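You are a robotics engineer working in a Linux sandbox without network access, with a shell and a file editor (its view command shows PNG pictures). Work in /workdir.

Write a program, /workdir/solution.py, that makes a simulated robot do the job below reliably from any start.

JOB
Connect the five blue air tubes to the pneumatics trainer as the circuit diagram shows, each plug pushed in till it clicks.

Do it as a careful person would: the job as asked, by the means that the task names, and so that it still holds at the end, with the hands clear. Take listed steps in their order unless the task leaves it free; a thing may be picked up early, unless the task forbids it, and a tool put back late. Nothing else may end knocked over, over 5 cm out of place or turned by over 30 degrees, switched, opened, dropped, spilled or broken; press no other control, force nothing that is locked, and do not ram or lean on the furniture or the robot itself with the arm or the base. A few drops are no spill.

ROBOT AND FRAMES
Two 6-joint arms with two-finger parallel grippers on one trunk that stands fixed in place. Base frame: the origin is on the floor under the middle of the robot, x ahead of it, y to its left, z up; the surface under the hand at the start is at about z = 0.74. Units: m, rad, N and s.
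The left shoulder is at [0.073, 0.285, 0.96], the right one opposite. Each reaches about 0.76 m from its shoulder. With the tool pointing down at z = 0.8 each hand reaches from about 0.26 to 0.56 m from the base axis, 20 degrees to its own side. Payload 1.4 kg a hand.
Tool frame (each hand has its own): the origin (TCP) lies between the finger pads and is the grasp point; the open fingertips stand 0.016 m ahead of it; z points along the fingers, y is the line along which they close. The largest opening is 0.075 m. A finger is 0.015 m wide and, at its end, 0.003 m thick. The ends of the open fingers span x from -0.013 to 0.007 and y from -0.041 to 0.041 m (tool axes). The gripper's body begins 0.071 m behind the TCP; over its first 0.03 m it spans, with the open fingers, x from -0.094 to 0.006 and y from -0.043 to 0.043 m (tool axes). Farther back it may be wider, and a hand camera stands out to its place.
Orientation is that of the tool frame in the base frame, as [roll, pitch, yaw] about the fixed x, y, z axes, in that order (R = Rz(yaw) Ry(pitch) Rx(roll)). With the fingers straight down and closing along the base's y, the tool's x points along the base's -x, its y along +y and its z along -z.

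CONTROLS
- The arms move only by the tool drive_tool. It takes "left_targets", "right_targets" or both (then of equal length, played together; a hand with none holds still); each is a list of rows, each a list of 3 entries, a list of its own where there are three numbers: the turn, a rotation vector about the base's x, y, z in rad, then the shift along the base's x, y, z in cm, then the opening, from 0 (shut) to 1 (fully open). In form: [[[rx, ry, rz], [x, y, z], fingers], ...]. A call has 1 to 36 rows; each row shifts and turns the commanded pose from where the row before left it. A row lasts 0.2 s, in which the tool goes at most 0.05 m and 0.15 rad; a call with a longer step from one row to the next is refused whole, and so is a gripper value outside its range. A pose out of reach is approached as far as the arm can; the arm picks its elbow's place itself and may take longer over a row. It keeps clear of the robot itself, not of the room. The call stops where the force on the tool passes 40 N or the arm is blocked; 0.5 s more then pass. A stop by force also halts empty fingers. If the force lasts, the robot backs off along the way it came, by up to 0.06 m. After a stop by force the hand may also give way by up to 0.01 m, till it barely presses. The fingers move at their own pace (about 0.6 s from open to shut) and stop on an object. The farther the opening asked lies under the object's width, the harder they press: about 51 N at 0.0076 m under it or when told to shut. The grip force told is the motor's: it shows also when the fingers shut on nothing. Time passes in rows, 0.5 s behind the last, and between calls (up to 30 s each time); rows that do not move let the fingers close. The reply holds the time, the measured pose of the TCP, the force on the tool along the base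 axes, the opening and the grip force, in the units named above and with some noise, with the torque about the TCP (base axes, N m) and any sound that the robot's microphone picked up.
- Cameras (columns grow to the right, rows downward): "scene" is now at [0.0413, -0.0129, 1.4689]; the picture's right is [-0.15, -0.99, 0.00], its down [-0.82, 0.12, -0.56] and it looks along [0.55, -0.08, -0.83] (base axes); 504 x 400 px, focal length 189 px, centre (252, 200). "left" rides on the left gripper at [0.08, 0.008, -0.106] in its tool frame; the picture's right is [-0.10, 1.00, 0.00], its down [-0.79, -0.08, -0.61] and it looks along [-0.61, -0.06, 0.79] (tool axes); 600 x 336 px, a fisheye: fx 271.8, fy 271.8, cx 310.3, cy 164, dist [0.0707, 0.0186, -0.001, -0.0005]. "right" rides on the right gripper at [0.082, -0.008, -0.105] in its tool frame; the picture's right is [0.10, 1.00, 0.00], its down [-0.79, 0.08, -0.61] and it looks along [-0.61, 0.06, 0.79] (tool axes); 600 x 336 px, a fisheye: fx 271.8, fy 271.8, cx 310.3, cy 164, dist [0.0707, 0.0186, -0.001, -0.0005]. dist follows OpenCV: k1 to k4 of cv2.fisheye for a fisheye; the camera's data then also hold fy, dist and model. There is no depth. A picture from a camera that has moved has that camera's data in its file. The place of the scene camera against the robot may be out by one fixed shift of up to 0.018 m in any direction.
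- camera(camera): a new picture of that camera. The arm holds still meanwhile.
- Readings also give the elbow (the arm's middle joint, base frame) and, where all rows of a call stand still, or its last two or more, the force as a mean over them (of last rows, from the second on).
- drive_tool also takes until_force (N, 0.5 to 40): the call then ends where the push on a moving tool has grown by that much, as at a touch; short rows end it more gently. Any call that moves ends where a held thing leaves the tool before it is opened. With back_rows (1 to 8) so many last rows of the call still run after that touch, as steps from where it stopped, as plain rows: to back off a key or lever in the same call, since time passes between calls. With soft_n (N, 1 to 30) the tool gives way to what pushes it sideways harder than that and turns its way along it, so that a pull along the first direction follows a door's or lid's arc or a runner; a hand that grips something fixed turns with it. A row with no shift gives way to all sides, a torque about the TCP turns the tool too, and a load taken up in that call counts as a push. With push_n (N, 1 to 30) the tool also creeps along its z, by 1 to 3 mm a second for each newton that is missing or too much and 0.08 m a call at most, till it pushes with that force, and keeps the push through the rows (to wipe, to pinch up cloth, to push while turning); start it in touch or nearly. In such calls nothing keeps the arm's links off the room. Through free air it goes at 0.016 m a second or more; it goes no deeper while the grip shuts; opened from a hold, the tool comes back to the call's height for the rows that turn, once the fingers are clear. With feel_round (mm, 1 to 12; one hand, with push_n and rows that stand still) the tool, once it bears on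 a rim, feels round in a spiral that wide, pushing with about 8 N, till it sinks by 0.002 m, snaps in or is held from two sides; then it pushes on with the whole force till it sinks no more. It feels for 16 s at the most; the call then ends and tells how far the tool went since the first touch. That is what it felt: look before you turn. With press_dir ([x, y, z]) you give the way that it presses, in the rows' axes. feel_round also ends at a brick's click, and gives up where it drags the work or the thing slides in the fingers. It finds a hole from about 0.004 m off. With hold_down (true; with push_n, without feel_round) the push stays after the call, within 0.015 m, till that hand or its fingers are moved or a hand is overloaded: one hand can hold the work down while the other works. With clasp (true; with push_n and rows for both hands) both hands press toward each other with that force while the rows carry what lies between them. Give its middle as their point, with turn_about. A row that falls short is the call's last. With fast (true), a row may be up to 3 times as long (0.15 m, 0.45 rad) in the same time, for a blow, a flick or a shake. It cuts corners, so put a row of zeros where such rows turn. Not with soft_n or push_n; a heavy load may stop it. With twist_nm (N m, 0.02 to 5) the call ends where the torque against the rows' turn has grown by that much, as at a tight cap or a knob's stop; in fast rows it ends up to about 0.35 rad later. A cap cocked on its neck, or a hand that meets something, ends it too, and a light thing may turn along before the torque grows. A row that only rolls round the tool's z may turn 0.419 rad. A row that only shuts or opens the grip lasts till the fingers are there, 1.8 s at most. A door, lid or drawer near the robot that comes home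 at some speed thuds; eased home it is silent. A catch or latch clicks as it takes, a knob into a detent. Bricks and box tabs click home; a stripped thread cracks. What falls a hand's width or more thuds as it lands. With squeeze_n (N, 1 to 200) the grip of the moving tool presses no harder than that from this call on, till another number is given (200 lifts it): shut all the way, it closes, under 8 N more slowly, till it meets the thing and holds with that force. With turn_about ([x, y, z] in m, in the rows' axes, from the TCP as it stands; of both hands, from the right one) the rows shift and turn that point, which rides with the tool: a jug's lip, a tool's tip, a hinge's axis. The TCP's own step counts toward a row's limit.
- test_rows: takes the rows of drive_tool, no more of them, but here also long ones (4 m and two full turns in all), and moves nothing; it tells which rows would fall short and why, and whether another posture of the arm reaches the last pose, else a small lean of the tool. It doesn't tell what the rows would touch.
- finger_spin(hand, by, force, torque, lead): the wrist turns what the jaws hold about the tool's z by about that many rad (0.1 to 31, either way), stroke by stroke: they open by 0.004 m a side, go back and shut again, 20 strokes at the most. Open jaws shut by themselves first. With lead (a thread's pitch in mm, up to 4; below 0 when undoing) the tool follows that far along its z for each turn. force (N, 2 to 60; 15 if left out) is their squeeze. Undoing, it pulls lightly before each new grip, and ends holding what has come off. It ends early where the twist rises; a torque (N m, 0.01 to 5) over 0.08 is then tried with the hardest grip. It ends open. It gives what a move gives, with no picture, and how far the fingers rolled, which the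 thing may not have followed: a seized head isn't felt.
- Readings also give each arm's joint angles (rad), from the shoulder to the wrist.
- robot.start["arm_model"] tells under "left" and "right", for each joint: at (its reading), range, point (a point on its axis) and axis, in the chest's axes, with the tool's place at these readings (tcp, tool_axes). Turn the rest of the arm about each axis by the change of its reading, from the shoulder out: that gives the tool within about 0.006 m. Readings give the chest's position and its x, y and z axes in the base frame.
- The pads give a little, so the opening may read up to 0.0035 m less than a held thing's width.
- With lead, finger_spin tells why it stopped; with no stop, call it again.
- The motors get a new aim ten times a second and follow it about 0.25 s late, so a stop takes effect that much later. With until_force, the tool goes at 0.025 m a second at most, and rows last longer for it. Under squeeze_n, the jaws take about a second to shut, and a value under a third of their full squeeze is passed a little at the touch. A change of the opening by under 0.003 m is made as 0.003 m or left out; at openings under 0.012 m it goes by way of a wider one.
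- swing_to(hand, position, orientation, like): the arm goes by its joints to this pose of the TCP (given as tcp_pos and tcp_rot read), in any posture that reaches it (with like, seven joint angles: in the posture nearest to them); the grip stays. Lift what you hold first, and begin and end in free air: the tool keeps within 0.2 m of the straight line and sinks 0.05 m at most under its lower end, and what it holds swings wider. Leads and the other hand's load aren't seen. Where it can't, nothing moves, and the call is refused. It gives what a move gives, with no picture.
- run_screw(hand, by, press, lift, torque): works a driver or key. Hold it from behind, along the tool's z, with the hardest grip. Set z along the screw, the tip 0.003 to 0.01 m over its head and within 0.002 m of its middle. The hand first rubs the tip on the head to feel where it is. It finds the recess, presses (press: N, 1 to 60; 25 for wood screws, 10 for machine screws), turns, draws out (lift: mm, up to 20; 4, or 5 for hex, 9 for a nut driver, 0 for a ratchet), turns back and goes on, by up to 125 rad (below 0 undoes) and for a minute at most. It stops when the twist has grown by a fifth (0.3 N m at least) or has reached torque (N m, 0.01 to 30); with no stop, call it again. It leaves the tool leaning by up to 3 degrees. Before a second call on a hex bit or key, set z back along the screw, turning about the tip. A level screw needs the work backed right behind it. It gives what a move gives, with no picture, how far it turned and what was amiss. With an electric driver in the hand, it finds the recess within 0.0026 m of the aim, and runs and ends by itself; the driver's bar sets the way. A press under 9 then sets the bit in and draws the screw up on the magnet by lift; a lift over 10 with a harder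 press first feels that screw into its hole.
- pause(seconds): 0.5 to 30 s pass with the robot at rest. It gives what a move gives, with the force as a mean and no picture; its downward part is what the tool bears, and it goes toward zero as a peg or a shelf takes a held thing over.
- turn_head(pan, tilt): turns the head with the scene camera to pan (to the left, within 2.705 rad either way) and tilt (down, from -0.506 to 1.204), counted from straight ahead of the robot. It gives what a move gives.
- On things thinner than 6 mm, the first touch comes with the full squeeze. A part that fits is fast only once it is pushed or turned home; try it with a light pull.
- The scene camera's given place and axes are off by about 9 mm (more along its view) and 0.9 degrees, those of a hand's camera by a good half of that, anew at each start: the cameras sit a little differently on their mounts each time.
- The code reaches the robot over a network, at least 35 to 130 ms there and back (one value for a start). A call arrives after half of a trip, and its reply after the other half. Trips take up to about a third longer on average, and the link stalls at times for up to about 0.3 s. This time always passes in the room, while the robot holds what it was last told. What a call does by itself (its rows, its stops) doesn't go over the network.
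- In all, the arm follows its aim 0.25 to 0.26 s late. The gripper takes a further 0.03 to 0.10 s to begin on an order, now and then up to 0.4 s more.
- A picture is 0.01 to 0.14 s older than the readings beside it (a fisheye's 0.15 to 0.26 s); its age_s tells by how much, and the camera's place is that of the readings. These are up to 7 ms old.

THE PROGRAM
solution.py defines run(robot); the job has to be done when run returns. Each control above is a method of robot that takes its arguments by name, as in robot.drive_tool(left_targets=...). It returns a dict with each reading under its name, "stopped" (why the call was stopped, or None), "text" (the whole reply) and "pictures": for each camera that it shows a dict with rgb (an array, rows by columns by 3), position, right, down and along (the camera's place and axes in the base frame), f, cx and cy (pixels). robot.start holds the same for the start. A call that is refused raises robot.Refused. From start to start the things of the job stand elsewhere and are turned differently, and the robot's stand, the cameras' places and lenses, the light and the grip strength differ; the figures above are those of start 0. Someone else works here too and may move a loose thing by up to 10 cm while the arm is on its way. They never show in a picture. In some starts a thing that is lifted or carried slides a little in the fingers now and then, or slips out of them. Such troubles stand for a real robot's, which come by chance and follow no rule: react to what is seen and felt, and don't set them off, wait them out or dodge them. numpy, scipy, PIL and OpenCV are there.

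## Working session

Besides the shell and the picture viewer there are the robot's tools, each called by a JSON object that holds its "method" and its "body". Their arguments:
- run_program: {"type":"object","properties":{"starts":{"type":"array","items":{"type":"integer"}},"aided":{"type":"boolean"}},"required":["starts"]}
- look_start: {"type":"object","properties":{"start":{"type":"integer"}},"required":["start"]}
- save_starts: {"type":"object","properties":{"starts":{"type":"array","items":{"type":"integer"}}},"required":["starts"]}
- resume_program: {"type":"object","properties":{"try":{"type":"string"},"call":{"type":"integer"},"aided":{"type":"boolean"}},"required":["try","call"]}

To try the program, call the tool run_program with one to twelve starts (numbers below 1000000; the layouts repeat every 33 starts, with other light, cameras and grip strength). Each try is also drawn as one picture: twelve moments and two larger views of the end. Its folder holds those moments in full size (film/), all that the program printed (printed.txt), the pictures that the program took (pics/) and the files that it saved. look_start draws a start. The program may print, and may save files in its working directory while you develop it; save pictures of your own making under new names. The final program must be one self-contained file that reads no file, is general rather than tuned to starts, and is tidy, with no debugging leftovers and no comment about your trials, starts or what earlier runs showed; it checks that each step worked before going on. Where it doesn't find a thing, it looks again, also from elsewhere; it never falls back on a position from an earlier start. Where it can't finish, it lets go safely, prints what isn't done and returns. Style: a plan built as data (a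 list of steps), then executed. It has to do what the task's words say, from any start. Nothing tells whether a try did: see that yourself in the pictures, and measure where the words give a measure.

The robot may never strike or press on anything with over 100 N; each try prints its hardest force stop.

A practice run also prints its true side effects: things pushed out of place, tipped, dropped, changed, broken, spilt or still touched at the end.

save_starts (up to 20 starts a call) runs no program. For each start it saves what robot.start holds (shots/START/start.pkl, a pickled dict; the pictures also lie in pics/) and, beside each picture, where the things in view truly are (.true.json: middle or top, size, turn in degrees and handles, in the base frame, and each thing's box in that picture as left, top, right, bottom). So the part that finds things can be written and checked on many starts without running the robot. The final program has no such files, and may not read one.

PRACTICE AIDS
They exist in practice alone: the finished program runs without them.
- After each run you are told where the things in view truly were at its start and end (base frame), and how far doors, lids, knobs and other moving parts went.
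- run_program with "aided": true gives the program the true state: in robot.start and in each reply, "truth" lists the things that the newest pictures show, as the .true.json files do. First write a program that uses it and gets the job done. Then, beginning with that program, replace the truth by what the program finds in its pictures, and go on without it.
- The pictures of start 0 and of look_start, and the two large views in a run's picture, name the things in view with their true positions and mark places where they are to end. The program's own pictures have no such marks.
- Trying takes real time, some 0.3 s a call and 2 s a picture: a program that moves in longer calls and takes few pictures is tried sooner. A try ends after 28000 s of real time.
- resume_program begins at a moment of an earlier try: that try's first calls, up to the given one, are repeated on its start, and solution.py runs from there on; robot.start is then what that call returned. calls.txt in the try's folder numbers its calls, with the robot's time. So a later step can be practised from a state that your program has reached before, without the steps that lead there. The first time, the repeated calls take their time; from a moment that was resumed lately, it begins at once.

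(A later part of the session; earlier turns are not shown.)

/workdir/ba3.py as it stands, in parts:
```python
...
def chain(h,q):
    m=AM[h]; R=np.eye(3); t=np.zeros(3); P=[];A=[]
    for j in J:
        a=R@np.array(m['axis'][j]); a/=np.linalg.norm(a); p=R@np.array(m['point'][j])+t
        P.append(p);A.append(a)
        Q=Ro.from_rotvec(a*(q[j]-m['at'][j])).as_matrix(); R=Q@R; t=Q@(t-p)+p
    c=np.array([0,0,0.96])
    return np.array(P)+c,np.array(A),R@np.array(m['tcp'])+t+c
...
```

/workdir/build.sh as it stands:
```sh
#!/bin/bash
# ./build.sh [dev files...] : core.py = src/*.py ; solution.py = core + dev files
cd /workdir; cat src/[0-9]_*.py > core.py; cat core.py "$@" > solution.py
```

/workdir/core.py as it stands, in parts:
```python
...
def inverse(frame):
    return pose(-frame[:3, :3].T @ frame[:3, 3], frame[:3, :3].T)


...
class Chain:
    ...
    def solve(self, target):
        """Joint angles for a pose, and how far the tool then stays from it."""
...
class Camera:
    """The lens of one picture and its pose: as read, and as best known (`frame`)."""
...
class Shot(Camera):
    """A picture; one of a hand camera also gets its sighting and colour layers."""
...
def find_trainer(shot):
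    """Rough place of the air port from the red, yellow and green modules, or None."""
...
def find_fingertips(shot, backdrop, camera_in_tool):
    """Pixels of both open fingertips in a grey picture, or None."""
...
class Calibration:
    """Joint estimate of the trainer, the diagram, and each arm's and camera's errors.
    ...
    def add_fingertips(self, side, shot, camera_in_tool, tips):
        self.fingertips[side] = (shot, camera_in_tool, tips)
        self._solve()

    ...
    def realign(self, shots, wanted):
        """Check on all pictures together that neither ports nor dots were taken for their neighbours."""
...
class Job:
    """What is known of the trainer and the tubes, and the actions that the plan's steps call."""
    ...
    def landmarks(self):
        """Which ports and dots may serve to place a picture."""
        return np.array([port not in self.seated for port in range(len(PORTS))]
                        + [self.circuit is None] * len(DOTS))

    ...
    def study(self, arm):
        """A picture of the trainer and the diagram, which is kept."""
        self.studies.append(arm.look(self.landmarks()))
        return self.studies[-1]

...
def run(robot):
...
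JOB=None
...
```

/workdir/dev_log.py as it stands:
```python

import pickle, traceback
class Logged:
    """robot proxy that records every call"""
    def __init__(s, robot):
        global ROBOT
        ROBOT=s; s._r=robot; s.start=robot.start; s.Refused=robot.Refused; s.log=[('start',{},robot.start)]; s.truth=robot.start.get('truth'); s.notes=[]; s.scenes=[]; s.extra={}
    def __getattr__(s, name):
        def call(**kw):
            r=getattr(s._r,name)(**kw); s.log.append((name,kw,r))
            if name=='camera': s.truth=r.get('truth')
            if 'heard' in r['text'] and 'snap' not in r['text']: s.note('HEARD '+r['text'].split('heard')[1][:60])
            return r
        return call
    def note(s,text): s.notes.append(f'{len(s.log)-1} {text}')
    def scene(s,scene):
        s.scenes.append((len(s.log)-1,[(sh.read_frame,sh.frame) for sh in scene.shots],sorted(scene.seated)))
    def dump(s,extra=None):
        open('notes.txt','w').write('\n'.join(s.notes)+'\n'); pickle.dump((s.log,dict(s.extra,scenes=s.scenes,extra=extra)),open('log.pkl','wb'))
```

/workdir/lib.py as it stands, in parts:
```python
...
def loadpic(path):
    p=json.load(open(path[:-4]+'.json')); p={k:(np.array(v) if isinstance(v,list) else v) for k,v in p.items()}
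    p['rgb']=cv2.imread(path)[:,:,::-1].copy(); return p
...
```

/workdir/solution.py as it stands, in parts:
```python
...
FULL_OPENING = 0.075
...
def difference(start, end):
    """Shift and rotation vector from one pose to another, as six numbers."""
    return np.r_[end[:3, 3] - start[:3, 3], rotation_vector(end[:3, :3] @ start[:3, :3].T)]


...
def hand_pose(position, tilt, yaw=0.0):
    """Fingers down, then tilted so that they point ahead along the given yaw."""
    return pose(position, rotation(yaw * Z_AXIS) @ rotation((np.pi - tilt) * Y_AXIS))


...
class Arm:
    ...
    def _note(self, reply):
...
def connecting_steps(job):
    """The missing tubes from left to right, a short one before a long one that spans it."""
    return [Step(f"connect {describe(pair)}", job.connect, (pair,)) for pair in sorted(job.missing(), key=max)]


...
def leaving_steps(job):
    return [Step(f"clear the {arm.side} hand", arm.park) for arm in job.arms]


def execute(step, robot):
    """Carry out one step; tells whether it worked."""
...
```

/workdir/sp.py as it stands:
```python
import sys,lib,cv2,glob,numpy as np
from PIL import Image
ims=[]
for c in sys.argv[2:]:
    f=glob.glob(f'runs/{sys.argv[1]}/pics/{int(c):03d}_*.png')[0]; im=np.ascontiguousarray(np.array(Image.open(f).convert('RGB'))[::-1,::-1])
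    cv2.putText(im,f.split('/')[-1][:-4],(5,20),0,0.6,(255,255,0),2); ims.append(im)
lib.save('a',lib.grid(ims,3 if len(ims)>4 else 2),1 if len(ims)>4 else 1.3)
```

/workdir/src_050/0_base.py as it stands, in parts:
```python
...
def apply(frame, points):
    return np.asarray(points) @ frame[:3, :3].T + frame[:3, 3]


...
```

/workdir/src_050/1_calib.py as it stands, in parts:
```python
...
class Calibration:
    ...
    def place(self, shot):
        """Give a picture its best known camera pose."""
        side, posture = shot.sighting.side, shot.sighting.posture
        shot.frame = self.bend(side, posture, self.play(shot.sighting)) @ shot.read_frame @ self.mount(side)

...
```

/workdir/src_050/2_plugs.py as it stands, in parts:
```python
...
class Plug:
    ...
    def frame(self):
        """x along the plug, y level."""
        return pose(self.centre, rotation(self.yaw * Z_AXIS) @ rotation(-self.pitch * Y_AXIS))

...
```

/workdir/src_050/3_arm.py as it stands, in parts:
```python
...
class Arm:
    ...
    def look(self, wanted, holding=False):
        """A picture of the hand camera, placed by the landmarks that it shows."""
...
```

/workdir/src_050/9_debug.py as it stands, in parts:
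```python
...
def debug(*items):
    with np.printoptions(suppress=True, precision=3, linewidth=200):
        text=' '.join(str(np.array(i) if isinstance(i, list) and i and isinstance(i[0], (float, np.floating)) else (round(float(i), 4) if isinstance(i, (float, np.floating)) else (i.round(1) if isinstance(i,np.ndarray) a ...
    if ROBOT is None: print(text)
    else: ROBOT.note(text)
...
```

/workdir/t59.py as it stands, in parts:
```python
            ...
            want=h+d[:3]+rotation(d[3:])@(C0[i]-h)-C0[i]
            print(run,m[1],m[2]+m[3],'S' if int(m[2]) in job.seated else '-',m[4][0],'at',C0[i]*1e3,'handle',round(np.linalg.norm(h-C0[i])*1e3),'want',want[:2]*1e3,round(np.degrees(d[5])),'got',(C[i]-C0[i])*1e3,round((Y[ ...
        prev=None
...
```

```bash
cd /workdir && sed -n 125,334p src/1_calib.py
```

```text
@dataclass
class Sighting:
    """Ports and diagram dots (landmarks 0 to 9 and 10 to 19) seen in one picture."""
    side: str
    camera: Camera
    posture: Posture
    landmarks: list = field(default_factory=list)
    pixels: np.ndarray = None
    slack: np.ndarray = None
    linear: tuple = None


class Calibration:
    """Joint estimate of the trainer, the diagram, and each arm's and camera's errors.

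    World values: the trainer's x, y, z, yaw and, against it, the diagram's.
    Arm values: six joint offsets, the flex of four joints per N m, the lean
    of the arm's base, and the turn and shift of the camera on its mount.
    In its usual posture an arm's joint errors turn the tool without shifting it.
    """

    WORLD_SPREAD = [0.03, 0.03, 0.002, 0.012, 0.02, 0.1, 0.002, 0.06]
    ARM_MEAN = [0] * 6 + [0.0008, 0.00043, 0.005, 0] + [0] * 9
    ARM_SPREAD = ([0.009, 0.007, 0.008, 0.05, 0.025, 0.045] + [0.0004, 0.0004, 0.0015, 0.0015]
                  + [0.003, 0.004, 0.001] + [0.007] * 3 + [0.004, 0.004, 0.008])
    WORLD, ARMS = np.arange(8), {"left": np.arange(8, 27), "right": np.arange(27, 46)}
    USUAL_SLACK = np.array([0.002, 0.0005, 0.0005, 0.001, 0.0012, 0.001])
    RARE_SLACK = np.array([0.005, 0.002, 0.002, 0.012, 0.006, 0.004])
    PIXEL_NOISE = 0.35

    def __init__(self, air_port, usual):
        self.usual = usual
        self.prior = np.r_[air_port, 0, 0.157, -0.3, 0.112, 0, self.ARM_MEAN, self.ARM_MEAN]
        self.spread = np.r_[self.WORLD_SPREAD, self.ARM_SPREAD, self.ARM_SPREAD]
        self.values, self.covariance = self.prior.copy(), np.diag(self.spread ** 2)
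        self.sightings, self.fingertips = [], {}

    @staticmethod
    def _frames(world):
        trainer = pose(world[:3], rotation(world[3] * Z_AXIS))
        lean = rotation(world[7] * Z_AXIS) @ rotation((np.pi / 2 + DIAGRAM_LEAN) * Y_AXIS)
        return trainer, trainer @ pose(world[4:7], lean)

    def _bend(self, side, arm, posture, play=0.0):
        usual, flex = self.usual[side], np.r_[0, arm[6:10], 0]
        motion = shifted(turn_about(posture.points[0], arm[10:13]),
                         -usual.levers @ (arm[:6] + flex * usual.torques))
        for point, axis, error in zip(posture.points, posture.axes, arm[:6] + flex * posture.torques + play):
            motion = motion @ turn_about(point, axis * error)
        return motion

    @staticmethod
    def _mount(arm):
        return pose(arm[16:19], rotation(arm[13:16]))

    @property
    def trainer(self):
        return self._frames(self.values)[0]

    @property
    def table(self):
        """The trainer's frame, lowered to the table top."""
        return shifted(self.trainer, -PORT_HEIGHT * Z_AXIS)

    @property
    def board(self):
        """The diagram's frame: x runs down the board, y along its row of dots."""
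        return self._frames(self.values)[1]

    def bend(self, side, posture, play=0.0):
        """The motion that carries a read pose into the true one."""
        return self._bend(side, self.values[self.ARMS[side]], posture, play)

    def mount(self, side):
        return self._mount(self.values[self.ARMS[side]])

    def _expect(self, sighting):
        """Expected pixels of all landmarks, and their slopes against the values."""
        def project(values):
            trainer, board = self._frames(values)
            arm = values[len(self.WORLD):]
            camera = (self._bend(sighting.side, arm, sighting.posture) @ sighting.camera.read_frame
                      @ self._mount(arm))
            landmarks = np.vstack([apply(trainer, PORTS), apply(board, DOTS)])
            return sighting.camera.pixels(landmarks, camera).ravel()

        if sighting.linear is None or abs(sighting.linear[0] - self.values).max() > 0.002:
            used = np.r_[self.WORLD, self.ARMS[sighting.side]]
            pixels, local = jacobian(project, self.values[used])
            slope = np.zeros((len(pixels), len(self.values)))
            slope[:, used] = local
            sighting.linear = (self.values, pixels, slope)
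        values, pixels, slope = sighting.linear
        return pixels + slope @ (self.values - values), slope

    def _noise(self, side, slope, slack, pixel_noise):
        play = slack * slope[:, self.ARMS[side][:6]]
        return play @ play.T + pixel_noise ** 2 * np.eye(len(slope))

    def _term(self, sighting):
        """Residuals, slopes and noise of one sighting."""
        expected, slope = self._expect(sighting)
        rows = (2 * np.array(sighting.landmarks)[:, None] + [0, 1]).ravel()
        return (sighting.pixels.ravel() - expected[rows], slope[rows],
                self._noise(sighting.side, slope[rows], sighting.slack, self.PIXEL_NOISE))

    def _fingertip_term(self, side):
        shot, camera_in_tool, tips = self.fingertips[side]

        def project(values):
            camera = camera_in_tool @ self._mount(values[self.ARMS[side]])
            return shot.pixels(FINGERTIP * [[1, -1, 1], [1, 1, 1]], camera).ravel()

        expected, slope = jacobian(project, self.values)
        return tips.ravel() - expected, slope, self.PIXEL_NOISE ** 2 * np.eye(4)

    def _solve(self):
        for _ in range(2):
            information = np.diag(self.spread ** -2.0)
            pull = information @ (self.prior - self.values)
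            for residual, slope, noise in itertools.chain(
                    map(self._term, self.sightings), map(self._fingertip_term, self.fingertips)):
                weighted = np.linalg.solve(noise, slope).T
                information, pull = information + weighted @ slope, pull + weighted @ residual
            self.covariance = np.linalg.inv(information)
            self.values = self.values + self.covariance @ pull

    def add_fingertips(self, side, shot, camera_in_tool, tips):
        self.fingertips[side] = (shot, camera_in_tool, tips)
        self._solve()

    def play(self, sighting):
        """How far each joint stood off the model when the picture was taken."""
        if not sighting.landmarks:
            return np.zeros(6)
        residual, slope, noise = self._term(sighting)
        joints = slope[:, self.ARMS[sighting.side][:6]]
        return sighting.slack ** 2 * (joints.T @ np.linalg.solve(noise, residual))

    def place(self, shot):
        """Give a picture its best known camera pose."""
        side, posture = shot.sighting.side, shot.sighting.posture
        shot.frame = self.bend(side, posture, self.play(shot.sighting)) @ shot.read_frame @ self.mount(side)

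    def _detect(self, shot, wanted):
        """Detected pixels, and the log odds that each shows each wanted landmark."""
        found, colours = find_ports(shot, self.trainer)
        same_kind = (np.arange(len(wanted)) < len(PORTS))[:, None].repeat(len(found), 1)
        if wanted[len(PORTS):].any():
            dots, dot_colours = find_dots(shot, self.board)
            is_dot = (np.arange(len(wanted)) >= len(PORTS))[:, None].repeat(len(dots), 1)
            found, colours = np.vstack([found, dots]), np.r_[colours, dot_colours]
            same_kind = np.hstack([same_kind, is_dot])
        odds = np.where(np.array(2 * PORT_COLOURS)[:, None] == colours, 9.0, 3.0)
        return found, np.where(same_kind & wanted[:, None], odds, -np.inf)

    def _match(self, shot, wanted, values, covariance, pixel_noise, least_odds):
        """Note in a picture's sighting where it shows the landmarks that an estimate expects, if anywhere."""
        sighting = shot.sighting
        self.place(shot)
        found, odds = self._detect(shot, wanted)
        expected, slope = self._expect(sighting)
        expected = (expected + slope @ (values - self.values)).reshape(-1, 2)
        matches = []
        for slack, surprise in ((self.USUAL_SLACK, 0), (self.RARE_SLACK, 4)):
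            spread = slope @ covariance @ slope.T + self._noise(sighting.side, slope, slack, pixel_noise)
            gain, pairs = associate(expected, spread, found, odds)
            matches.append((gain - surprise, pairs, slack))
        gain, pairs, sighting.slack = max(matches, key=lambda match: match[0])
        sighting.landmarks = [i for i, _ in pairs] if gain >= least_odds else []
        sighting.pixels = found[[j for _, j in pairs]]

    def learn(self, shot, wanted):
        """Look for the wanted landmarks in a picture and improve the estimate by them."""
        sighting, values, covariance, earlier = shot.sighting, self.values, self.covariance, self.sightings
        familiar = sum(other.side == sighting.side for other in earlier) >= 4
        for pixel_noise in (0.6,) if familiar else (1.5, 0.6):
            self._match(shot, wanted, values, covariance, pixel_noise, 5 if familiar else 25)
            if not sighting.landmarks:
                self.values, self.covariance, self.sightings = values, covariance, earlier
                break
            self.sightings = earlier + [sighting]
            self._solve()
        self.place(shot)
        if sighting.landmarks and sighting.slack is self.RARE_SLACK: debug("RARE", len(sighting.landmarks), self.play(sighting) * 1e3)

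    def realign(self, shots, wanted):
        """Check on all pictures together that neither ports nor dots were taken for their neighbours."""
        for _ in range(3):
            for shot in shots:
                self.place(shot)
            ports = misplacement(shots, self.trainer, PORTS, find_ports)
            dots = misplacement(shots, self.board, DOTS, find_dots)
            if np.linalg.norm([ports, dots]) < 0.006:
                return
            debug("REALIGN", ports * 1e3, dots * 1e3)
            self.values = self.values.copy()
            self.values[:3] += ports
            self.values[4:7] += (dots - ports) @ self.trainer[:3, :3]
            for shot in shots:
                shot.sighting.landmarks = []
                self._match(shot, wanted, self.values, self.covariance, 1.5, 5)
            self.sightings = [shot.sighting for shot in shots if shot.sighting.landmarks]
            self._solve()
        raise Trouble("the pictures do not agree on where the ports are")


# ---------------------------------------------------------------- the diagram
```

```bash
cd /workdir && export OMP_NUM_THREADS=1 OPENBLAS_NUM_THREADS=1 && ./build.sh && cp solution_050.py solution.py && sed -i "s/print(run,m\[1\],m\[2\]+m\[3\],'S' if int(m\[2\]) in job.seated else '-',m\[4\]\[0\],'at',C0\[i\]\*1e3,'handle',round(np.linalg.norm(h-C0\[i\])\*1e3),'want',want\[:2\]\*1e3/R=rotation(-np.radians((Y0[i]+90)%180-90)*Z_AXIS); print(run,m[1],m[2]+m[3],'S' if int(m[2]) in job.seated else '-',m[4][0],'at',C0[i]*1e3,round((Y0[i]+90)%180-90),'handle',(R@(h-C0[i]))[:2]*1e3,'want',(R@want)[:2]*1e3/; s/'got',(C\[i\]-C0\[i\])\*1e3/'got',R@(C[i]-C0[i])*1e3/" t59.py && python3 t59.py $(ls runs | grep -E '^(030|031|032|042|049)') 2>&1 | tee drags.txt | cut -c1-170
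```

```text
030_start51 246 62 S l at [ -46. -243.    6.] -72 handle [  1. -83.] want [-73. -79.] 41 got [-72. -68.   0.] 42 next 2
030_start52 229 62 S l at [ -57. -234.    6.] -64 handle [ -1. -99.] want [-66. -58.] 36 got [-61. -53.   0.] 34 next 2
030_start52 383 79 - r at [-123. -388.    7.] -2 handle [-1.  0.] want [ 71. -28.] 0 got [ 80. -13.  -1.] -86 next 7
030_start55 161 43 S l at [-118.  -86.    6.] -46 handle [ -1. -46.] want [71. 12.] -19 got [63. 17.  0.] -20 next 3
030_start57 466 97 S r at [ -81. -454.    8.] -51 handle [ -1. -48.] want [97. 25.] -38 got [84. 19.  0.] -37 next 7
030_start58 161 34 S l at [ -62. -243.    7.] 79 handle [-1. 47.] want [-86.  40.] -40 got [-75.  28.   0.] -37 next 4
030_start58 271 26 S l at [-146. -305.    8.] -63 handle [ 1. -2.] want [-33.   1.] 94 got [-6. 14.  0.] -79 next ?
030_start58 384 58 - l at [-136. -293.    8.] 38 handle [-3. -0.] want [-26. -29.] 60 got [-11. -35.   3.] 8 next 8
030_start59 152 43 S l at [-102.  -93.    6.] -43 handle [ -1. -46.] want [53.  2.] -22 got [47.  7.  0.] -19 next 3
030_start59 331 85 S r at [-109. -314.    6.] -39 handle [ -2. -46.] want [-51. -19.] 17 got [-42. -23.   0.] 18 next 5
030_start59 428 97 S r at [ -77. -459.    6.] -54 handle [ -0. -47.] want [85. 36.] -36 got [68. 30.  0.] -29 next 7
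030_start62 164 34 S l at [ -91. -228.    7.] 48 handle [ 7. 99.] want [ 18. -76.] 35 got [ -3. -43.   0.] 7 next 4
031_start109 156 34 S r at [ -38. -271.    7.] 76 handle [-1. 45.] want [-64.  72.] -38 got [-55.  53.   0.] -33 next 4
031_start109 423 97 S r at [ -66. -465.    7.] -59 handle [  1. -47.] want [-63. -53.] 30 got [-57. -40.   0.] 28 next None
031_start109 444 97 S r at [-130. -437.    7.] -31 handle [ -1. -47.] want [-30.  -2.] 9 got [-6.  1.  0.] 2 next None
031_start109 464 97 S r at [-135. -433.    7.] -29 handle [ -1. -65.] want [-27. -10.] 8 got [-3.  2.  0.] 2 next None
031_start109 484 97 S r at [-137. -430.    7.] -27 handle [ -1. -83.] want [159. -14.] -63 got [140.  -1.   0.] -56 next 7
031_start113 384 97 S r at [ -80. -456.    7.] -52 handle [ -1. -49.] want [-51. -29.] 22 got [-47. -37.   0.] 23 next 7
031_start114 203 34 S l at [ -55. -265.    7.] 74 handle [ 1. 64.] want [-55.  30.] -25 got [-52.  21.   0.] -25 next None
031_start114 226 34 S r at [ -89. -309.    7.] 49 handle [-2. 46.] want [33. -6.] 16 got [ 36. -10.   0.] 14 next 4
031_start132 153 43 S l at [ -69. -107.    7.] -57 handle [-1. -2.] want [34. 14.] -16 got [33. 12.  0.] -14 next 3
032_start115 279 62 S l at [ -60. -227.    6.] -61 handle [  -1. -101.] want [-64. -54.] 32 got [-65. -52.   0.] 35 next 2
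032_start122 82 01 S l at [-59. -25.   8.] -82 handle [ -35. -144.] want [75. 30.] -16 got [87. 10.  0.] -27 next 1
032_start126 321 85 S l at [ -24. -383.    8.] -85 handle [ -2. -37.] want [-65. -97.] 46 got [-68. -87.   0.] 49 next 5
032_start126 453 79 - l at [-125. -213.    8.] -75 handle [   2. -100.] want [126.   8.] 0 got [122.   7.   0.] 0 next 9
032_start126 580 79 S l at [ -13. -465.    8.] -84 handle [  -6. -136.] want [  92. -154.] -76 got [  89. -122.    0.] -64 next 9
032_start127 260 62 S l at [ -50. -226.    7.] -63 handle [  -3. -119.] want [-67. -63.] 34 got [-57. -55.   0.] 30 next 2
032_start130 322 85 S r at [ -60. -347.    7.] -65 handle [ -0. -65.] want [-80. -68.] 44 got [-75. -68.   0.] 43 next 5
042_start1108 239 62 S l at [ -60. -230.    6.] -62 handle [ -0. -77.] want [-64. -55.] 32 got [-57. -47.   0.] 30 next 2
042_start1108 350 85 S r at [-337. -382.  -65.] 36 handle [ 10. -97.] want [284. -71.] -85 got [0. 0. 0.] 0 next None
042_start1108 367 85 S r at [-337. -382.  -65.] 36 handle [  14. -112.] want [249. -20.] -46 got [287. -82.  71.] -85 next 5
042_start1132 160 34 S r at [ -37. -270.    7.] 76 handle [-1. 45.] want [-64.  71.] -37 got [-55.  53.   0.] -34 next 4
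042_start1132 269 62 S r at [ -30. -358.    7.] 66 handle [-33. 155.] want [104. -12.] 11 got [ 19. -17.   1.] -17 next None
042_start1132 295 62 S r at [  -7. -348.    8.] 49 handle [-13. 119.] want [ 29. 205.] 99 got [ 36. 196.   0.] -77 next 2
042_start1132 368 58 - r at [-148. -190.    7.] -7 handle [ -16. -117.] want [108. -78.] -69 got [107. -73.   0.] -72 next 8
042_start1132 435 85 S r at [ -98. -246.    9.] -32 handle [ -12. -100.] want [-20. -81.] 13 got [-17. -66.  -2.] 11 next 5
042_start1132 589 97 S r at [ -59. -465.    7.] -61 handle [  1. -50.] want [-52. -43.] 23 got [-45. -40.   0.] 23 next 7
049_start1116 154 43 S l at [-87. -95.   7.] -51 handle [ -2. -48.] want [39.  1.] -13 got [37.  6.  0.] -13 next 3
049_start1116 235 26 - l at [-124. -213.    7.] -70 handle [-1. -4.] want [27. 75.] 0 got [14. 56.  0.] 8 next 6
049_start1116 290 62 S l at [ -52. -238.    7.] -66 handle [  -1. -117.] want [-79. -71.] 46 got [-46. -37.   0.] 26 next 2
049_start1116 418 58 S l at [ -24. -373.    7.] 85 handle [-2. 83.] want [-33.  35.] -21 got [-33.  29.   0.] -19 next 8
049_start1132 160 34 S r at [ -37. -270.    7.] 76 handle [-1. 46.] want [-64.  72.] -37 got [-53.  55.   0.] -34 next 4
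049_start1132 255 62 S r at [ -51. -391.    9.] 30 handle [-43. 149.] want [ 19. 217.] 119 got [ 14. 230.  -1.] -53 next None
049_start1132 282 62 S r at [-155. -185.    8.] -23 handle [  25. -181.] want [48. -8.] -14 got [-2.  1.  0.] 2 next None
049_start1132 302 62 S l at [-156. -183.    8.] -21 handle [  -6. -137.] want [38. -7.] -16 got [22. -2.  0.] -9 next 2
049_start1132 380 58 - r at [-191. -184.    7.] -29 handle [ -2. -47.] want [27. 80.] -62 got [24. 72.  0.] -60 next 5
049_start1132 442 58 S r at [ -12. -349.    7.] -84 handle [ -10. -116.] want [  98. -153.] -74 got [  89. -142.    0.] -72 next 8
049_start1132 542 97 S r at [ -61. -466.    7.] -60 handle [  0. -48.] want [-72. -49.] 30 got [-62. -46.   0.] 31 next 7
049_start1161 90 01 S l at [-29. -93.   7.] 82 handle [  3. 117.] want [-45.  44.] -26 got [-32.  30.   0.] -21 next None
049_start1161 111 01 S l at [ -63. -120.    7.] 61 handle [-3. 64.] want [ 37. -21.] 21 got [ 37. -27.   0.] 18 next 1
049_start1161 285 62 S l at [ -46. -239.    7.] -69 handle [   2. -131.] want [-41. -46.] 28 got [-40. -43.   0.] 27 next 2
049_start1179 330 85 S r at [-144. -213.   19.] -12 handle [  -8. -159.] want [143. -34.] -31 got [ 58. -54. -10.] -24 next None
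049_start1179 356 85 S l at [ -99. -278.    9.] -36 handle [  -2. -129.] want [35. 60.] -8 got [59. 11. -1.] -21 next None
049_start1179 388 85 S l at [ -45. -303.    8.] -57 handle [  -2. -126.] want [-24.  33.] 5 got [6. 3. 0.] -4 next None
049_start1179 419 85 S r at [ -39. -306.    8.] -61 handle [   2. -143.] want [ 3. 31.] 1 got [27. 14.  0.] -11 next 5
049_start1179 464 85 S r at [ -12. -337.    8.] -77 handle [ -5. -99.] want [ -66. -137.] 56 got [ -64. -134.    0.] 53 next 5
049_start1179 573 97 S r at [ -91. -449.    8.] -47 handle [ -1. -63.] want [105.  20.] -43 got [83. 19.  0.] -37 next 7
049_start1182 218 26 - l at [-131. -215.    7.] -71 handle [-0. -3.] want [26. 76.] 0 got [13. 67.  0.] 9 next 2
049_start1182 274 26 S l at [ -58. -250.    7.] 63 handle [-2. 65.] want [-93.  68.] -41 got [-68.  44.   0.] -34 next 6
049_start1182 381 85 S l at [ -97. -321.    7.] -44 handle [ -1. -47.] want [-61. -31.] 23 got [-46. -19.   0.] 20 next 5
049_start126 222 26 - l at [-129. -211.    8.] -70 handle [-0. -2.] want [27. 75.] 0 got [19. 68.  0.] 8 next 6
049_start126 378 26 S l at [ -45. -242.    8.] 69 handle [-2. 65.] want [ 46. -29.] 21 got [ 40. -19.   0.] 18 next 6
```

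```bash
cd /workdir && cat > mkcold.py <<'EOF'
"""mkcold.py RUN PIC seated : job state for an unlogged run, from its pictures up to PIC -> cold_START.pkl"""
import sys,pickle,types,glob,io,numpy as np,lib
m=types.ModuleType('sol'); sys.modules['sol']=m
exec(compile(open('core.py').read(),'sol','exec'),m.__dict__); globals().update({k:v for k,v in vars(m).items() if not k.startswith('_')})
m.debug=lambda *a:None
def load(f):
    p=lib.loadpic(f)
    if 'dist' in p: p['dist']=np.array(p['dist'])
    return p
def feed(job,f,gap):
    arm=job.arms['right' in f]; p=load(f)
    arm.read=Camera(p).read_frame@inverse(arm.camera_in_tool); arm.angles=arm.chain.solve(arm.read)[0]; arm.gap=gap
    arm.robot=types.SimpleNamespace(camera=lambda camera:{'pictures':{camera:p}}); job.busy=arm
    return arm
def cold(run):
    start=pickle.load(open(f"shots/{run.split('start')[1]}/start.pkl",'rb'))
    job=Job(types.SimpleNamespace(start=start)); F=sorted(glob.glob(f'runs/{run}/pics/*.png'),key=lambda f:int(f.split('/')[-1].split('_')[0]))[3:]
    job.calibration=Calibration(find_trainer(Shot(load(F[0]))),{a.side:a.chain.usual for a in job.arms})
    for a in job.arms: a.calibration=job.calibration
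    back={}
    for k,f in enumerate(F[1:15]):
        arm=feed(job,f,0.075); shot=job.study(arm); back[arm]=np.maximum(back.get(arm,0),shot.rgb.mean(-1))
        tips=find_fingertips(shot,back[arm],arm.camera_in_tool)
        if tips is not None: job.calibration.add_fingertips(arm.side,shot,arm.camera_in_tool,tips)
        if k in (6,13): job.calibration.realign(job.studies,job.landmarks())
    job.circuit=[(0,1),(2,6),(3,4),(5,8),(7,9)]; job.studies=[]
    return job,F[15:]
def dump(job,name):
    job.robot='R'
    for a in job.arms: a.robot='R'
    class P(pickle.Pickler):
        def persistent_id(s,o):
            if isinstance(o,str) and o=='R': return 'robot'
            if isinstance(o,np.ndarray) and o.size>50000: return 'none'
    P(open(name,'wb')).dump((job,{}))
if __name__=='__main__':
    job,F=cold(sys.argv[1]); print(job.calibration.values[:8].round(4),[len(s.landmarks) for s in job.calibration.sightings],list(job.calibration.fingertips))
    dump(job,f"cold_{sys.argv[1].split('start')[1]}.pkl")
EOF
export OMP_NUM_THREADS=1 OPENBLAS_NUM_THREADS=1; for s in 1213 1204 1195; do python3 mkcold.py 050_start$s; done; ls runs/050_start1213/pics/*.png | sed 's/.*\///; s/.png//' | sort -n | tr '\n' ' ' | cut -c1-2500; echo; grep camera runs/050_start1213/calls.txt | cut -d' ' -f1 | tr '\n' ' ' | cut -c1-600
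```

```text
[ 5.394e-01  3.542e-01  7.833e-01  6.000e-04  1.636e-01 -3.680e-01
  1.109e-01 -2.230e-02] [16, 11, 9, 15, 14, 10, 12, 14, 13, 9, 11, 11, 11, 10] ['left', 'right']
[ 0.4893  0.3548  0.7844 -0.0014  0.1604 -0.3448  0.1122  0.0189] [15, 11, 8, 14, 13, 10, 13, 11, 14, 7, 14, 11, 11, 12] ['left', 'right']
[ 0.5384  0.2549  0.7834  0.001   0.1695 -0.2751  0.1109  0.0441] [17, 12, 11, 12, 11, 11, 11, 7, 9, 4, 10, 10, 11, 9] ['left', 'right']
000_left 000_right 000_scene 006_scene 008_left 011_left 013_left 016_left 018_left 020_left 023_left 028_right 030_right 033_right 035_right 037_right 040_right 042_right 048_left 050_left 052_left 055_left 058_left 072_left 078_left 090_left 094_left 096_left 098_left 101_left 114_left 120_left 134_left 136_left 138_left 141_left 143_left 158_left 163_left 177_left 179_left 181_left 183_left 186_left 197_left 203_left 208_left 214_left 227_left 229_left 231_left 233_left 236_left 249_left 255_left 270_left 272_left 274_left 276_left 279_left 292_left 295_left 297_left 299_left 301_left 315_left 317_left 319_left 321_left 324_left 337_left 339_left 341_left 344_left 346_left 360_left 362_left 364_left 366_left 368_left 382_left 384_left 386_left 388_left 390_left 404_left 406_left 408_left 410_left 413_left 426_left 428_left 430_left 432_left 435_left 448_left 450_left 452_left 454_left 457_left 470_left 472_left 474_left 476_left 479_left 492_left 494_left 496_left 498_left 501_left 514_left 516_left 518_left 520_left 522_left 524_left 526_left 529_left 532_right 534_right 536_right 548_right 553_right 564_right 566_right 568_right 570_right 573_left 575_left 578_left 593_left 595_left 597_left 599_left 601_left 615_left 620_left 635_right 637_right 639_right 641_right 644_right 660_right 665_right 679_right 681_right 684_right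 686_right 688_right 701_right 706_right 720_left 722_left 724_left 726_left 728_left 738_left 740_left 742_left 744_left 746_left 757_left 759_left 761_left 763_left 765_left 776_left 778_left 780_left 782_left 784_left 795_left 797_left 799_left 801_left 803_left 813_left 815_left 817_left 819_left 821_left 834_right 836_right 838_right 840_right 842_right 853_right 855_right 857_right 859_right 861_right 873_right 875_right 877_right 879_right 881_right 892_right 894_right 896_right 898_right 901_left 903_left 905_left 907_left 910_left 912_left 914_left 916_left 919_right 921_right 936_left 938_left 940_left 942_left 944_left 958_left 960_left 962_left 964_left 967_right 969_right 975_right 990_left 992_left 994_left 996_left 998_left 1011_left 1013_left 1015_left 1017_left 1019_left 1032_left 1034_left 1036_left 1039_left 1041_left 1043_left 1045_left 1047_left 1050_right 1052_right 1054_right 1067_right 1069_right 1071_right 1073_right 1076_left 1078_left 1080_left 1094_left 1096_left 1098_left 1100_left 1103_right 1105_right 1107_right 1120_right 1122_right 1124_right 1126_right 1129_left 1131_left 1134_left 1147_left 1149_l

5 7 9 11 13 15 17 19 23 25 27 29 31 33 35 39 41 43 45 47 59 64 74 77 79 81 83 95 100 112 114 116 118 120 133 138 150 152 154 156 158 169 174 179 184 196 198 200 202 204 217 222 236 238 240 242 244 257 259 261 263 265 278 280 282 284 286 299 301 303 305 307 320 322 324 326 328 341 343 345 347 349 362 364 366 368 370 383 385 387 389 391 404 406 408 410 412 425 427 429 431 433 446 448 450 452 454 467 469 471 473 475 477 479 481 484 486 488 500 505 515 517 519 521 524 526 528 543 545 547 549 551 564 569 584 586 588 590 592 608 613 627 629 631 633 635 648 653 666 668 670 672 674 684 686 688 690 692
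```

```bash
cd /workdir && python3 sp.py 050_start1213 229 272 297 341 408 496
```

```text
(no output)
```

View /workdir/v/a.png

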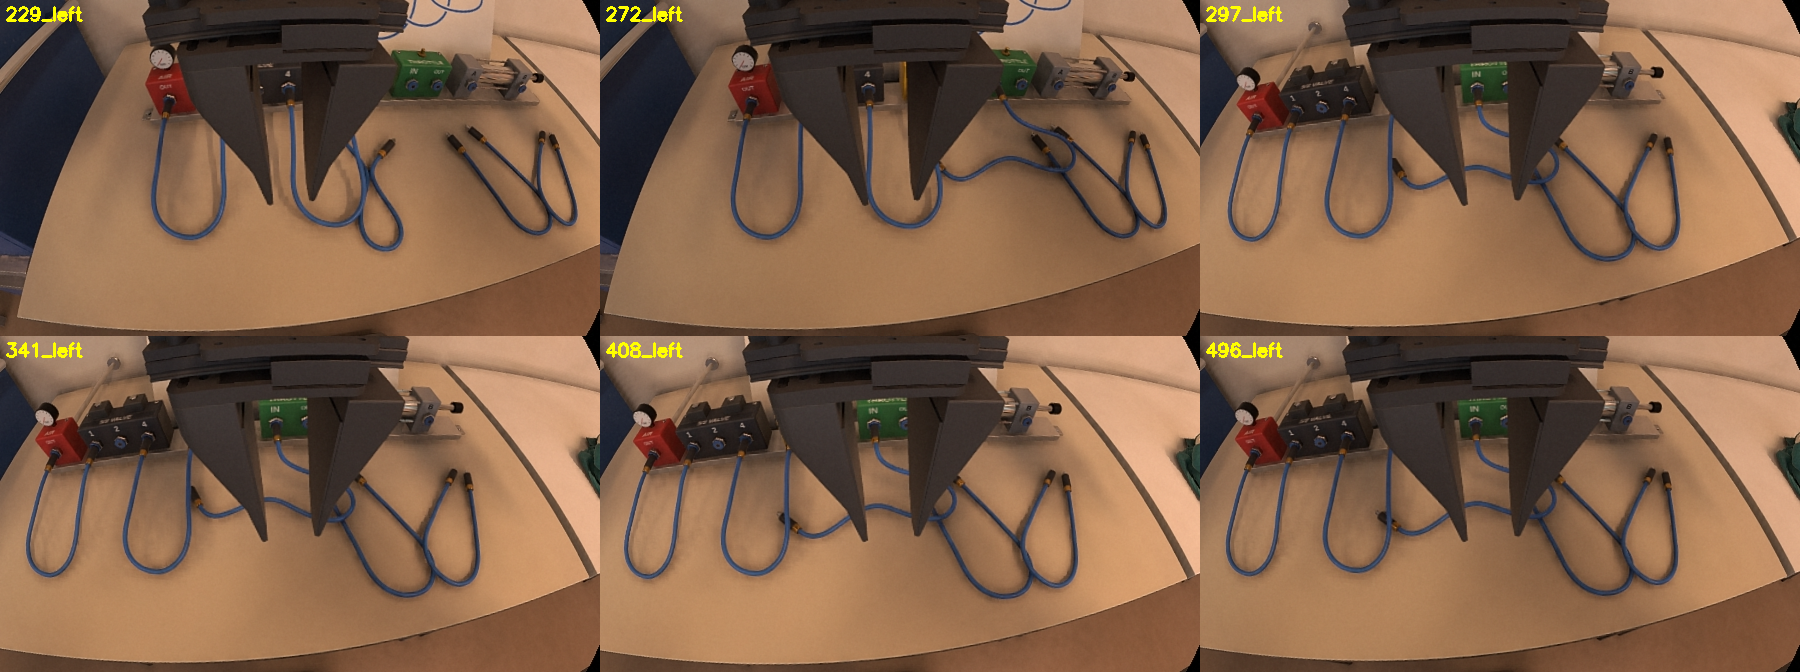

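```bash
cd /workdir && cat > dev_cold.py <<'EOF'

def run(robot):
    global JOB
    robot=Logged(robot)
    class U(pickle.Unpickler):
        def persistent_load(s,k): return robot if k=='robot' else None
        def find_class(s,mod,name): return globals()[name] if mod=='sol' else super().find_class(mod,name)
    job,_=U(open(f'/workdir/cold_{COLD[0]}.pkl','rb')).load(); JOB=job; job.seated=set(COLD[1]); job.busy=None
    robot.log[0]=('start',{},pickle.load(open(f'/workdir/shots/{COLD[0]}/start.pkl','rb')))
    try:
        for a in job.arms:
            r=robot.pause(seconds=0.5); a._note(r); a.play=np.zeros(6); a.opening=min(a.gap/FULL_OPENING,1); a.command=hand_pose([0.27,0.42*a.sign,1.0],0.0)
            a._note(robot.swing_to(hand=a.side,position=[0.27,0.42*a.sign,1.0],orientation=[np.pi,0,np.pi],like=list(r[a.side+'_joint angles'])))
            debug('sync',difference(a.command,a.read)*1e3)
        for step in connecting_steps(job)[:COLD[2]]+leaving_steps(job): execute(step,robot)
        robot.camera(camera='scene')
    except Exception: debug(traceback.format_exc()); print(traceback.format_exc()[-400:])
    finally: print('calls',len(robot.log),job.seated); robot.dump(JOB.calibration.values)
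EOF
cat > cold.sh <<'EOF'
#!/bin/bash
# ./cold.sh START "seated" NSTEPS [extra python]
cd /workdir; ./build.sh dev_log.py dev_cold.py; echo "COLD=($1,[$2],$3); $4" >> solution.py
EOF
chmod +x cold.sh
for r in 1195 1204; do ls runs/050_start$r/pics/*.png | sed 's/.*\///; s/.png//' | sort -n | tail -n +4 > /tmp/a; grep camera runs/050_start$r/calls.txt | cut -d' ' -f1 | paste -d: /tmp/a - | sed -n 16,100p | tr '\n' ' '; echo; cat runs/050_start$r/printed.txt; done
```

```text
048_left:39 050_left:41 052_left:43 055_left:45 058_left:47 072_left:59 078_left:64 090_left:74 093_left:76 095_left:78 097_left:80 100_left:82 111_left:92 114_left:94 116_left:96 118_left:98 124_left:103 141_left:118 144_left:120 146_left:122 148_left:124 151_left:126 162_left:136 164_left:138 166_left:140 169_left:142 171_left:144 183_left:155 186_left:157 188_left:159 190_left:161 193_left:163 204_left:173 206_left:175 208_left:177 210_left:179 213_left:181 223_left:191 226_left:193 228_left:195 230_left:197 232_left:199 243_left:209 245_left:211 247_left:213 250_left:215 252_left:217 263_left:227 265_left:229 267_left:231 269_left:233 272_left:235 284_left:247 289_left:252 303_left:265 306_left:267 308_left:269 310_left:271 312_left:273 326_left:286 331_left:291 344_left:303 346_left:305 348_left:307 350_left:309 352_left:311 365_left:323 370_left:328 383_left:340 385_left:342 387_left:344 389_left:346 391_left:348 406_left:362 411_left:367 426_left:381 428_left:383 430_left:385 432_left:387 435_right:390 437_right:392 439_right:394 453_right:407 458_right:412 473_right:426 
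While connecting air to valve 1: the fingers did not close on the plug
While connecting air to valve 1: the tube is caught
While connecting air to valve 1: the fingers did not close on the plug
While connecting air to valve 1: the fingers did not close on the tube
While connecting air to valve 1: the fingers did not close on the plug
While connecting air to valve 1: the fingers did not close on the tube
While connecting air to valve 1: the fingers did not close on the plug
While connecting air to valve 1: the fingers did not close on the plug
All five tubes are connected.
048_left:39 050_left:41 052_left:43 055_left:45 058_left:47 073_left:60 079_left:65 091_left:75 093_left:77 095_left:79 098_left:81 101_left:83 114_left:95 120_left:100 134_left:112 137_left:114 139_left:116 141_left:118 144_left:120 157_left:132 162_left:137 176_left:149 178_left:151 180_left:153 182_left:155 185_left:157 198_left:169 203_left:174 224_left:193 226_left:195 228_left:197 230_left:199 233_left:201 245_left:213 251_left:218 266_left:232 268_left:234 270_left:236 272_left:238 275_left:240 292_left:256 294_left:258 296_left:260 298_left:262 300_left:264 314_left:277 316_left:279 318_left:281 321_left:283 323_left:285 336_left:297 338_left:299 340_left:301 342_left:303 345_left:305 357_left:317 359_left:319 361_left:321 364_left:323 366_left:325 378_left:337 380_left:339 383_left:341 385_left:343 387_left:345 400_left:357 402_left:359 404_left:361 406_left:363 408_left:365 421_left:377 423_left:379 425_left:381 427_left:383 429_left:385 444_left:399 446_left:401 448_left:403 450_left:405 452_left:407 465_left:419 467_left:421 469_left:423 471_left:425 473_left:427 
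While connecting valve 2 to green IN: the fingers did not close on the plug
Could not connect valve 2 to green IN: no plug could be brought in
All five tubes are connected.
```

```bash
cd /workdir && python3 sp.py 050_start1195 058 090 093 095 097 100 && ./cold.sh 1195 "0" 1 "ATTEMPTS=5"
```

```text
(no output)
```

View /workdir/v/a.png

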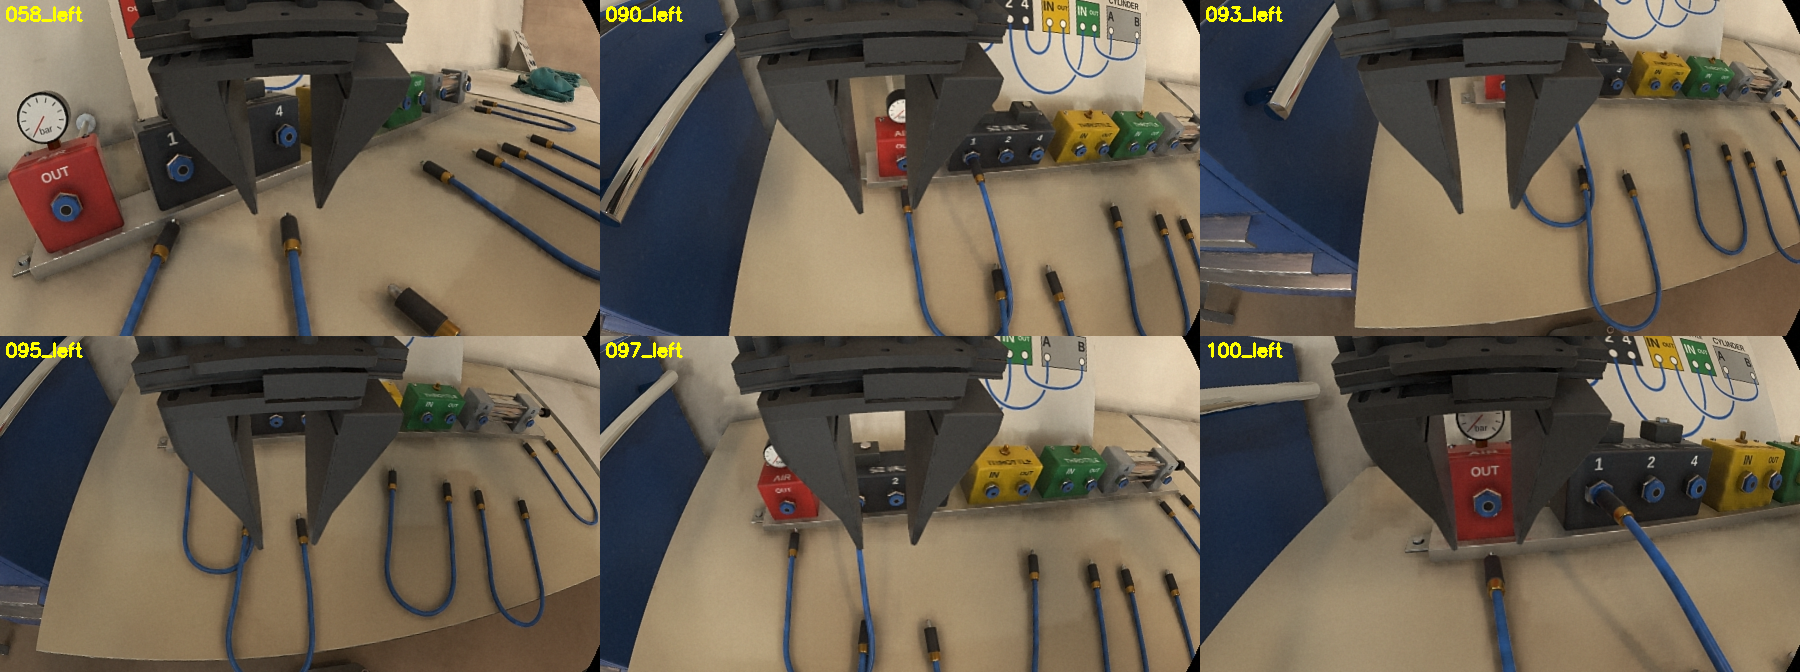

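```bash
cd /workdir && ./cold.sh 1195 "1" 1 "ATTEMPTS=4"
```

```text
(no output)
```

{"method": "resume_program", "body": {"try": "050_start1195", "call": 73, "aided": true}}

```text
start 1195: the program ran to its end; ended at 221 s after 90 calls; force stops 1, the hardest at 40 N; side effects: none; picture: runs/052_start1195/film.png
truly, at the start (base frame, m): blue air tube middle [0.286, 0.172, 0.744]; tube plug middle [0.393, 0.205, 0.748], turned -95.0 degrees; tube plug middle [0.39, 0.122, 0.746], turned -96.0 degrees; blue air tube middle [0.416, 0.224, 0.744]; tube plug middle [0.528, 0.2, 0.746], turned -124.0 degrees; tube plug middle [0.481, 0.131, 0.746], turned -122.0 degrees; blue air tube middle [0.344, -0.029, 0.744]; tube plug middle [0.458, -0.024, 0.746], turned -109.0 degrees; tube plug middle [0.431, -0.104, 0.746], turned -109.0 degrees; blue air tube middle [0.3, -0.164, 0.744]; tube plug middle [0.413, -0.154, 0.746], turned -107.0 degrees; tube plug middle [0.389, -0.235, 0.746], turned -107.0 degrees; blue air tube middle [0.412, -0.401, 0.744]; tube plug middle [0.513, -0.348, 0.746], turned -84.0 degrees; tube plug middle [0.522, -0.431, 0.746], turned -84.0 degrees
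truly, at the end (base frame, m): blue air tube middle [0.31, 0.173, 0.746]; tube plug middle [0.425, 0.198, 0.747], turned -101.0 degrees; tube plug middle [0.402, 0.103, 0.746], turned -103.0 degrees; blue air tube middle [0.425, 0.211, 0.763]; tube plug middle [0.529, 0.255, 0.784], turned -91.0 degrees; tube plug middle [0.529, 0.175, 0.784], turned -90.0 degrees; blue air tube middle [0.344, -0.029, 0.744]; tube plug middle [0.458, -0.024, 0.746], turned -109.0 degrees; tube plug middle [0.431, -0.104, 0.746], turned -109.0 degrees; blue air tube middle [0.3, -0.164, 0.744]; tube plug middle [0.413, -0.154, 0.746], turned -107.0 degrees; tube plug middle [0.389, -0.235, 0.746], turned -107.0 degrees; blue air tube middle [0.412, -0.401, 0.744]; tube plug middle [0.513, -0.348, 0.746], turned -84.0 degrees; tube plug middle [0.522, -0.431, 0.746], turned -84.0 degrees
While connecting air to valve 1: the fingers did not close on the plug
While connecting air to valve 1: the tube is caught
calls 91 {0, 1}
```

```bash
cd /workdir && cat runs/052_start1195/notes.txt | cut -c1-220
```

```text
2 sync [ 2.   2.7  1.  19.6 -5.   1.6]
4 sync [-0.7  0.1 -0.9  3.6 -7.   0.6]
12 certainty 40.8063
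12 partner ok [ -5.3  80.  -37.5] -1.9647
12 options [('l', 0, 0.254, 0.0)]
12 GRASP [1, 0] left 0 [-0.018 -0.001  0.005] -0.0343 0.45 -0.01 0.03 0.0 None
14 refit [ 0.331  0.207 -0.284] 0.5053 [0.564 0.839 1.   ] [-1.5 -0.9 -2.3 -1.  -0.   0. ]
16   approach [ 1.1  0.7 -1.7]
17 at grasp [-0.3 -0.3  1.1 -2.5  4.7  0. ]
18 closed 0.0218 [-0.5  0.4  1.  -0.7  4.7  1.9]
18 TROUBLE the fingers did not close on the plug
30 certainty 39.4148
30 partner ok [ -5.4  79.9 -37.6] -1.3248
30 options [('l', None, 0.254, 1.5), ('l', 0, 0.254, 1.5), ('l', None, 0.255, 2.1), ('l', None, 0.255, 2.3), ('l', None, 0.255, 2.6)]
30 GRASP [1, 0] left None [-0.018 -0.002  0.006] -0.0231 0.0 -0.01 0.03 0.1633 (2, array([-0.02,  0.03,  0.  ,  0.  , -0.  ,  0.32]))
31 resync [-18.4 -11.   60.1  10.5   8.4   4.7]
32 resync [ -4.4  -8.   28.    4.4 -23.4   3.4]
33 resync [ -5.5  -4.8  10.3   4.6 -16.4   3.4]
34 resync [ -4.7  -4.2   9.2   4.5 -20.4   4.4]
36 RARE 3 [11.9  3.4 -0.8 20.3 -0.7 -2.4]
36 refit [-7.9 -3.3  8.7] 0.5022 [0.565 0.669 0.995] [-10.1  -4.7   7.2  -0.7  -6.7   0. ]
38   approach [ -7.6   2.7 -13.1]
39 at grasp [  8.2  -2.1  25.9  -1.9 -91.1   3.4]
40 closed on tube 0.0267
41   lag [  2.6   4.5 -27.5]
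41 TROUBLE the tube is caught
47 stopped left stopped in row 2 (left hand): the force on the tool passed its limit at 40 N (the readings are from after the stop); the commanded pose is now the measured one
48 stopped left stopped in row 4 (left hand): the held thing left the tool; the commanded pose is now the measured one
56 certainty 40.2919
56 partner ok [ -5.6  80.  -37.5] -1.2024
56 options [('l', 0, 0.254, 1.5), ('l', None, 0.255, 2.8), ('l', None, 0.256, 3.0), ('l', None, 0.256, 3.2), ('l', None, 0.255, 3.5)]
56 GRASP [1, 0] left 0 [-0.02  -0.001  0.006] -0.021 0.45 -0.01 0.03 0.0 None
58 refit [ 0.566  0.744 -0.403] 0.4928 [0.547 0.87  1.   ] [-2.4  0.  -1.4 -0.2 -1.   0. ]
60   approach [ 3.5 -0.2  1.6]
61 at grasp [ -0.8  -0.1   0.1  -0.4 -15.4  -1.1]
62 closed 0.0105 [ -0.3   0.2   0.2  -0.4 -13.4  -1.1]
63   lag [-2.   0.6  1.2]
64   lag [-4.8  0.7 -0.1]
65   lag [-4.   0.4 -0. ]
66   lag [-5.1  0.6 -0.1]
67   lag [-6.5 -0.1 -0.4]
68   lag [-6.1 -0.9 -0.3]
70 held 0.0105 [-2.3  0.2 -0.6 -0.8 -7.9 -7. ] [-2.1  0.2 -0.4 -0.8 -8.  -7. ] [1.    0.966 0.993]
71   lag [-2.   1.2 -3.1]
72   lag [-0.3  1.5 -1.1]
73   lag [-0.5  1.8 -1.1]
75 held 0.0105 [-2.4 -0.5 -1.6  0.8  0.9  2. ] [-2.3 -0.5 -2.1  0.8 -0.5  2. ] [0.307 0.971 1.   ]
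77   approach [1.2 0.4 1.8]
79   approach [-0.5  0.4  1.3]
81   approach [-0.622 -0.421  0.481]
82 probe [-0.014 -0.015 -0.022] [ 2.7 -0.3  0.5] 0.8599
83 pulse 22 [ 7.3 -0.1 -1.3] True
```

```bash
cd /workdir && export OMP_NUM_THREADS=1 OPENBLAS_NUM_THREADS=1 && cat > t60.py <<'EOF'
"""rectified views of the trainer: front plane at depth d, from several calibrated pictures"""
import sys,pickle,numpy as np,cv2,lib,mkcold
from mkcold import *
job,F=cold('050_start1195'); import glob
A=sorted(glob.glob('runs/050_start1195/pics/*.png'),key=lambda f:int(f.split('/')[-1].split('_')[0]))[4:18]+F[:12]
shots=[]
for f in A:
    arm=feed(job,f,0.03); shots.append(arm.look(job.landmarks()))
for s in shots: job.calibration.place(s)
pickle.dump(([(f,s.frame) for f,s in zip(A,shots)],job.calibration.table),open('t60.pkl','wb'))
ims=[]
for f,s in zip(A,shots):
    c=apply(inverse(job.calibration.table),s.frame[:3,3]); print(f[-13:],c.round(3))
EOF
python3 t60.py; python3 sp.py 050_start1195 008 013 016 018 020 023
```

```text
/008_left.png [-0.29  -0.092  0.313]
/011_left.png [-0.263 -0.206  0.265]
/013_left.png [-0.24   0.039  0.195]
/016_left.png [-0.182 -0.003  0.136]
/018_left.png [-0.175 -0.119  0.147]
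/020_left.png [-0.206 -0.195  0.124]
/023_left.png [-0.297 -0.144  0.15 ]
028_right.png [-0.28  -0.469  0.304]
030_right.png [-0.251 -0.307  0.258]
033_right.png [-0.237 -0.649  0.187]
035_right.png [-0.181 -0.609  0.126]
037_right.png [-0.174 -0.442  0.136]
040_right.png [-0.205 -0.318  0.117]
042_right.png [-0.296 -0.421  0.14 ]
/048_left.png [-0.2    0.039  0.275]
/050_left.png [-0.291  0.055  0.291]
/052_left.png [-0.29  -0.11   0.294]
/055_left.png [-0.201 -0.097  0.275]
/058_left.png [-0.173 -0.046  0.121]
/072_left.png [-0.242 -0.074  0.159]
/078_left.png [-0.16  -0.074  0.12 ]
/090_left.png [-0.199  0.035  0.274]
/093_left.png [-0.29   0.057  0.293]
/095_left.png [-0.292 -0.11   0.294]
/097_left.png [-0.2   -0.096  0.274]
/100_left.png [-0.157  0.01   0.12 ]
```

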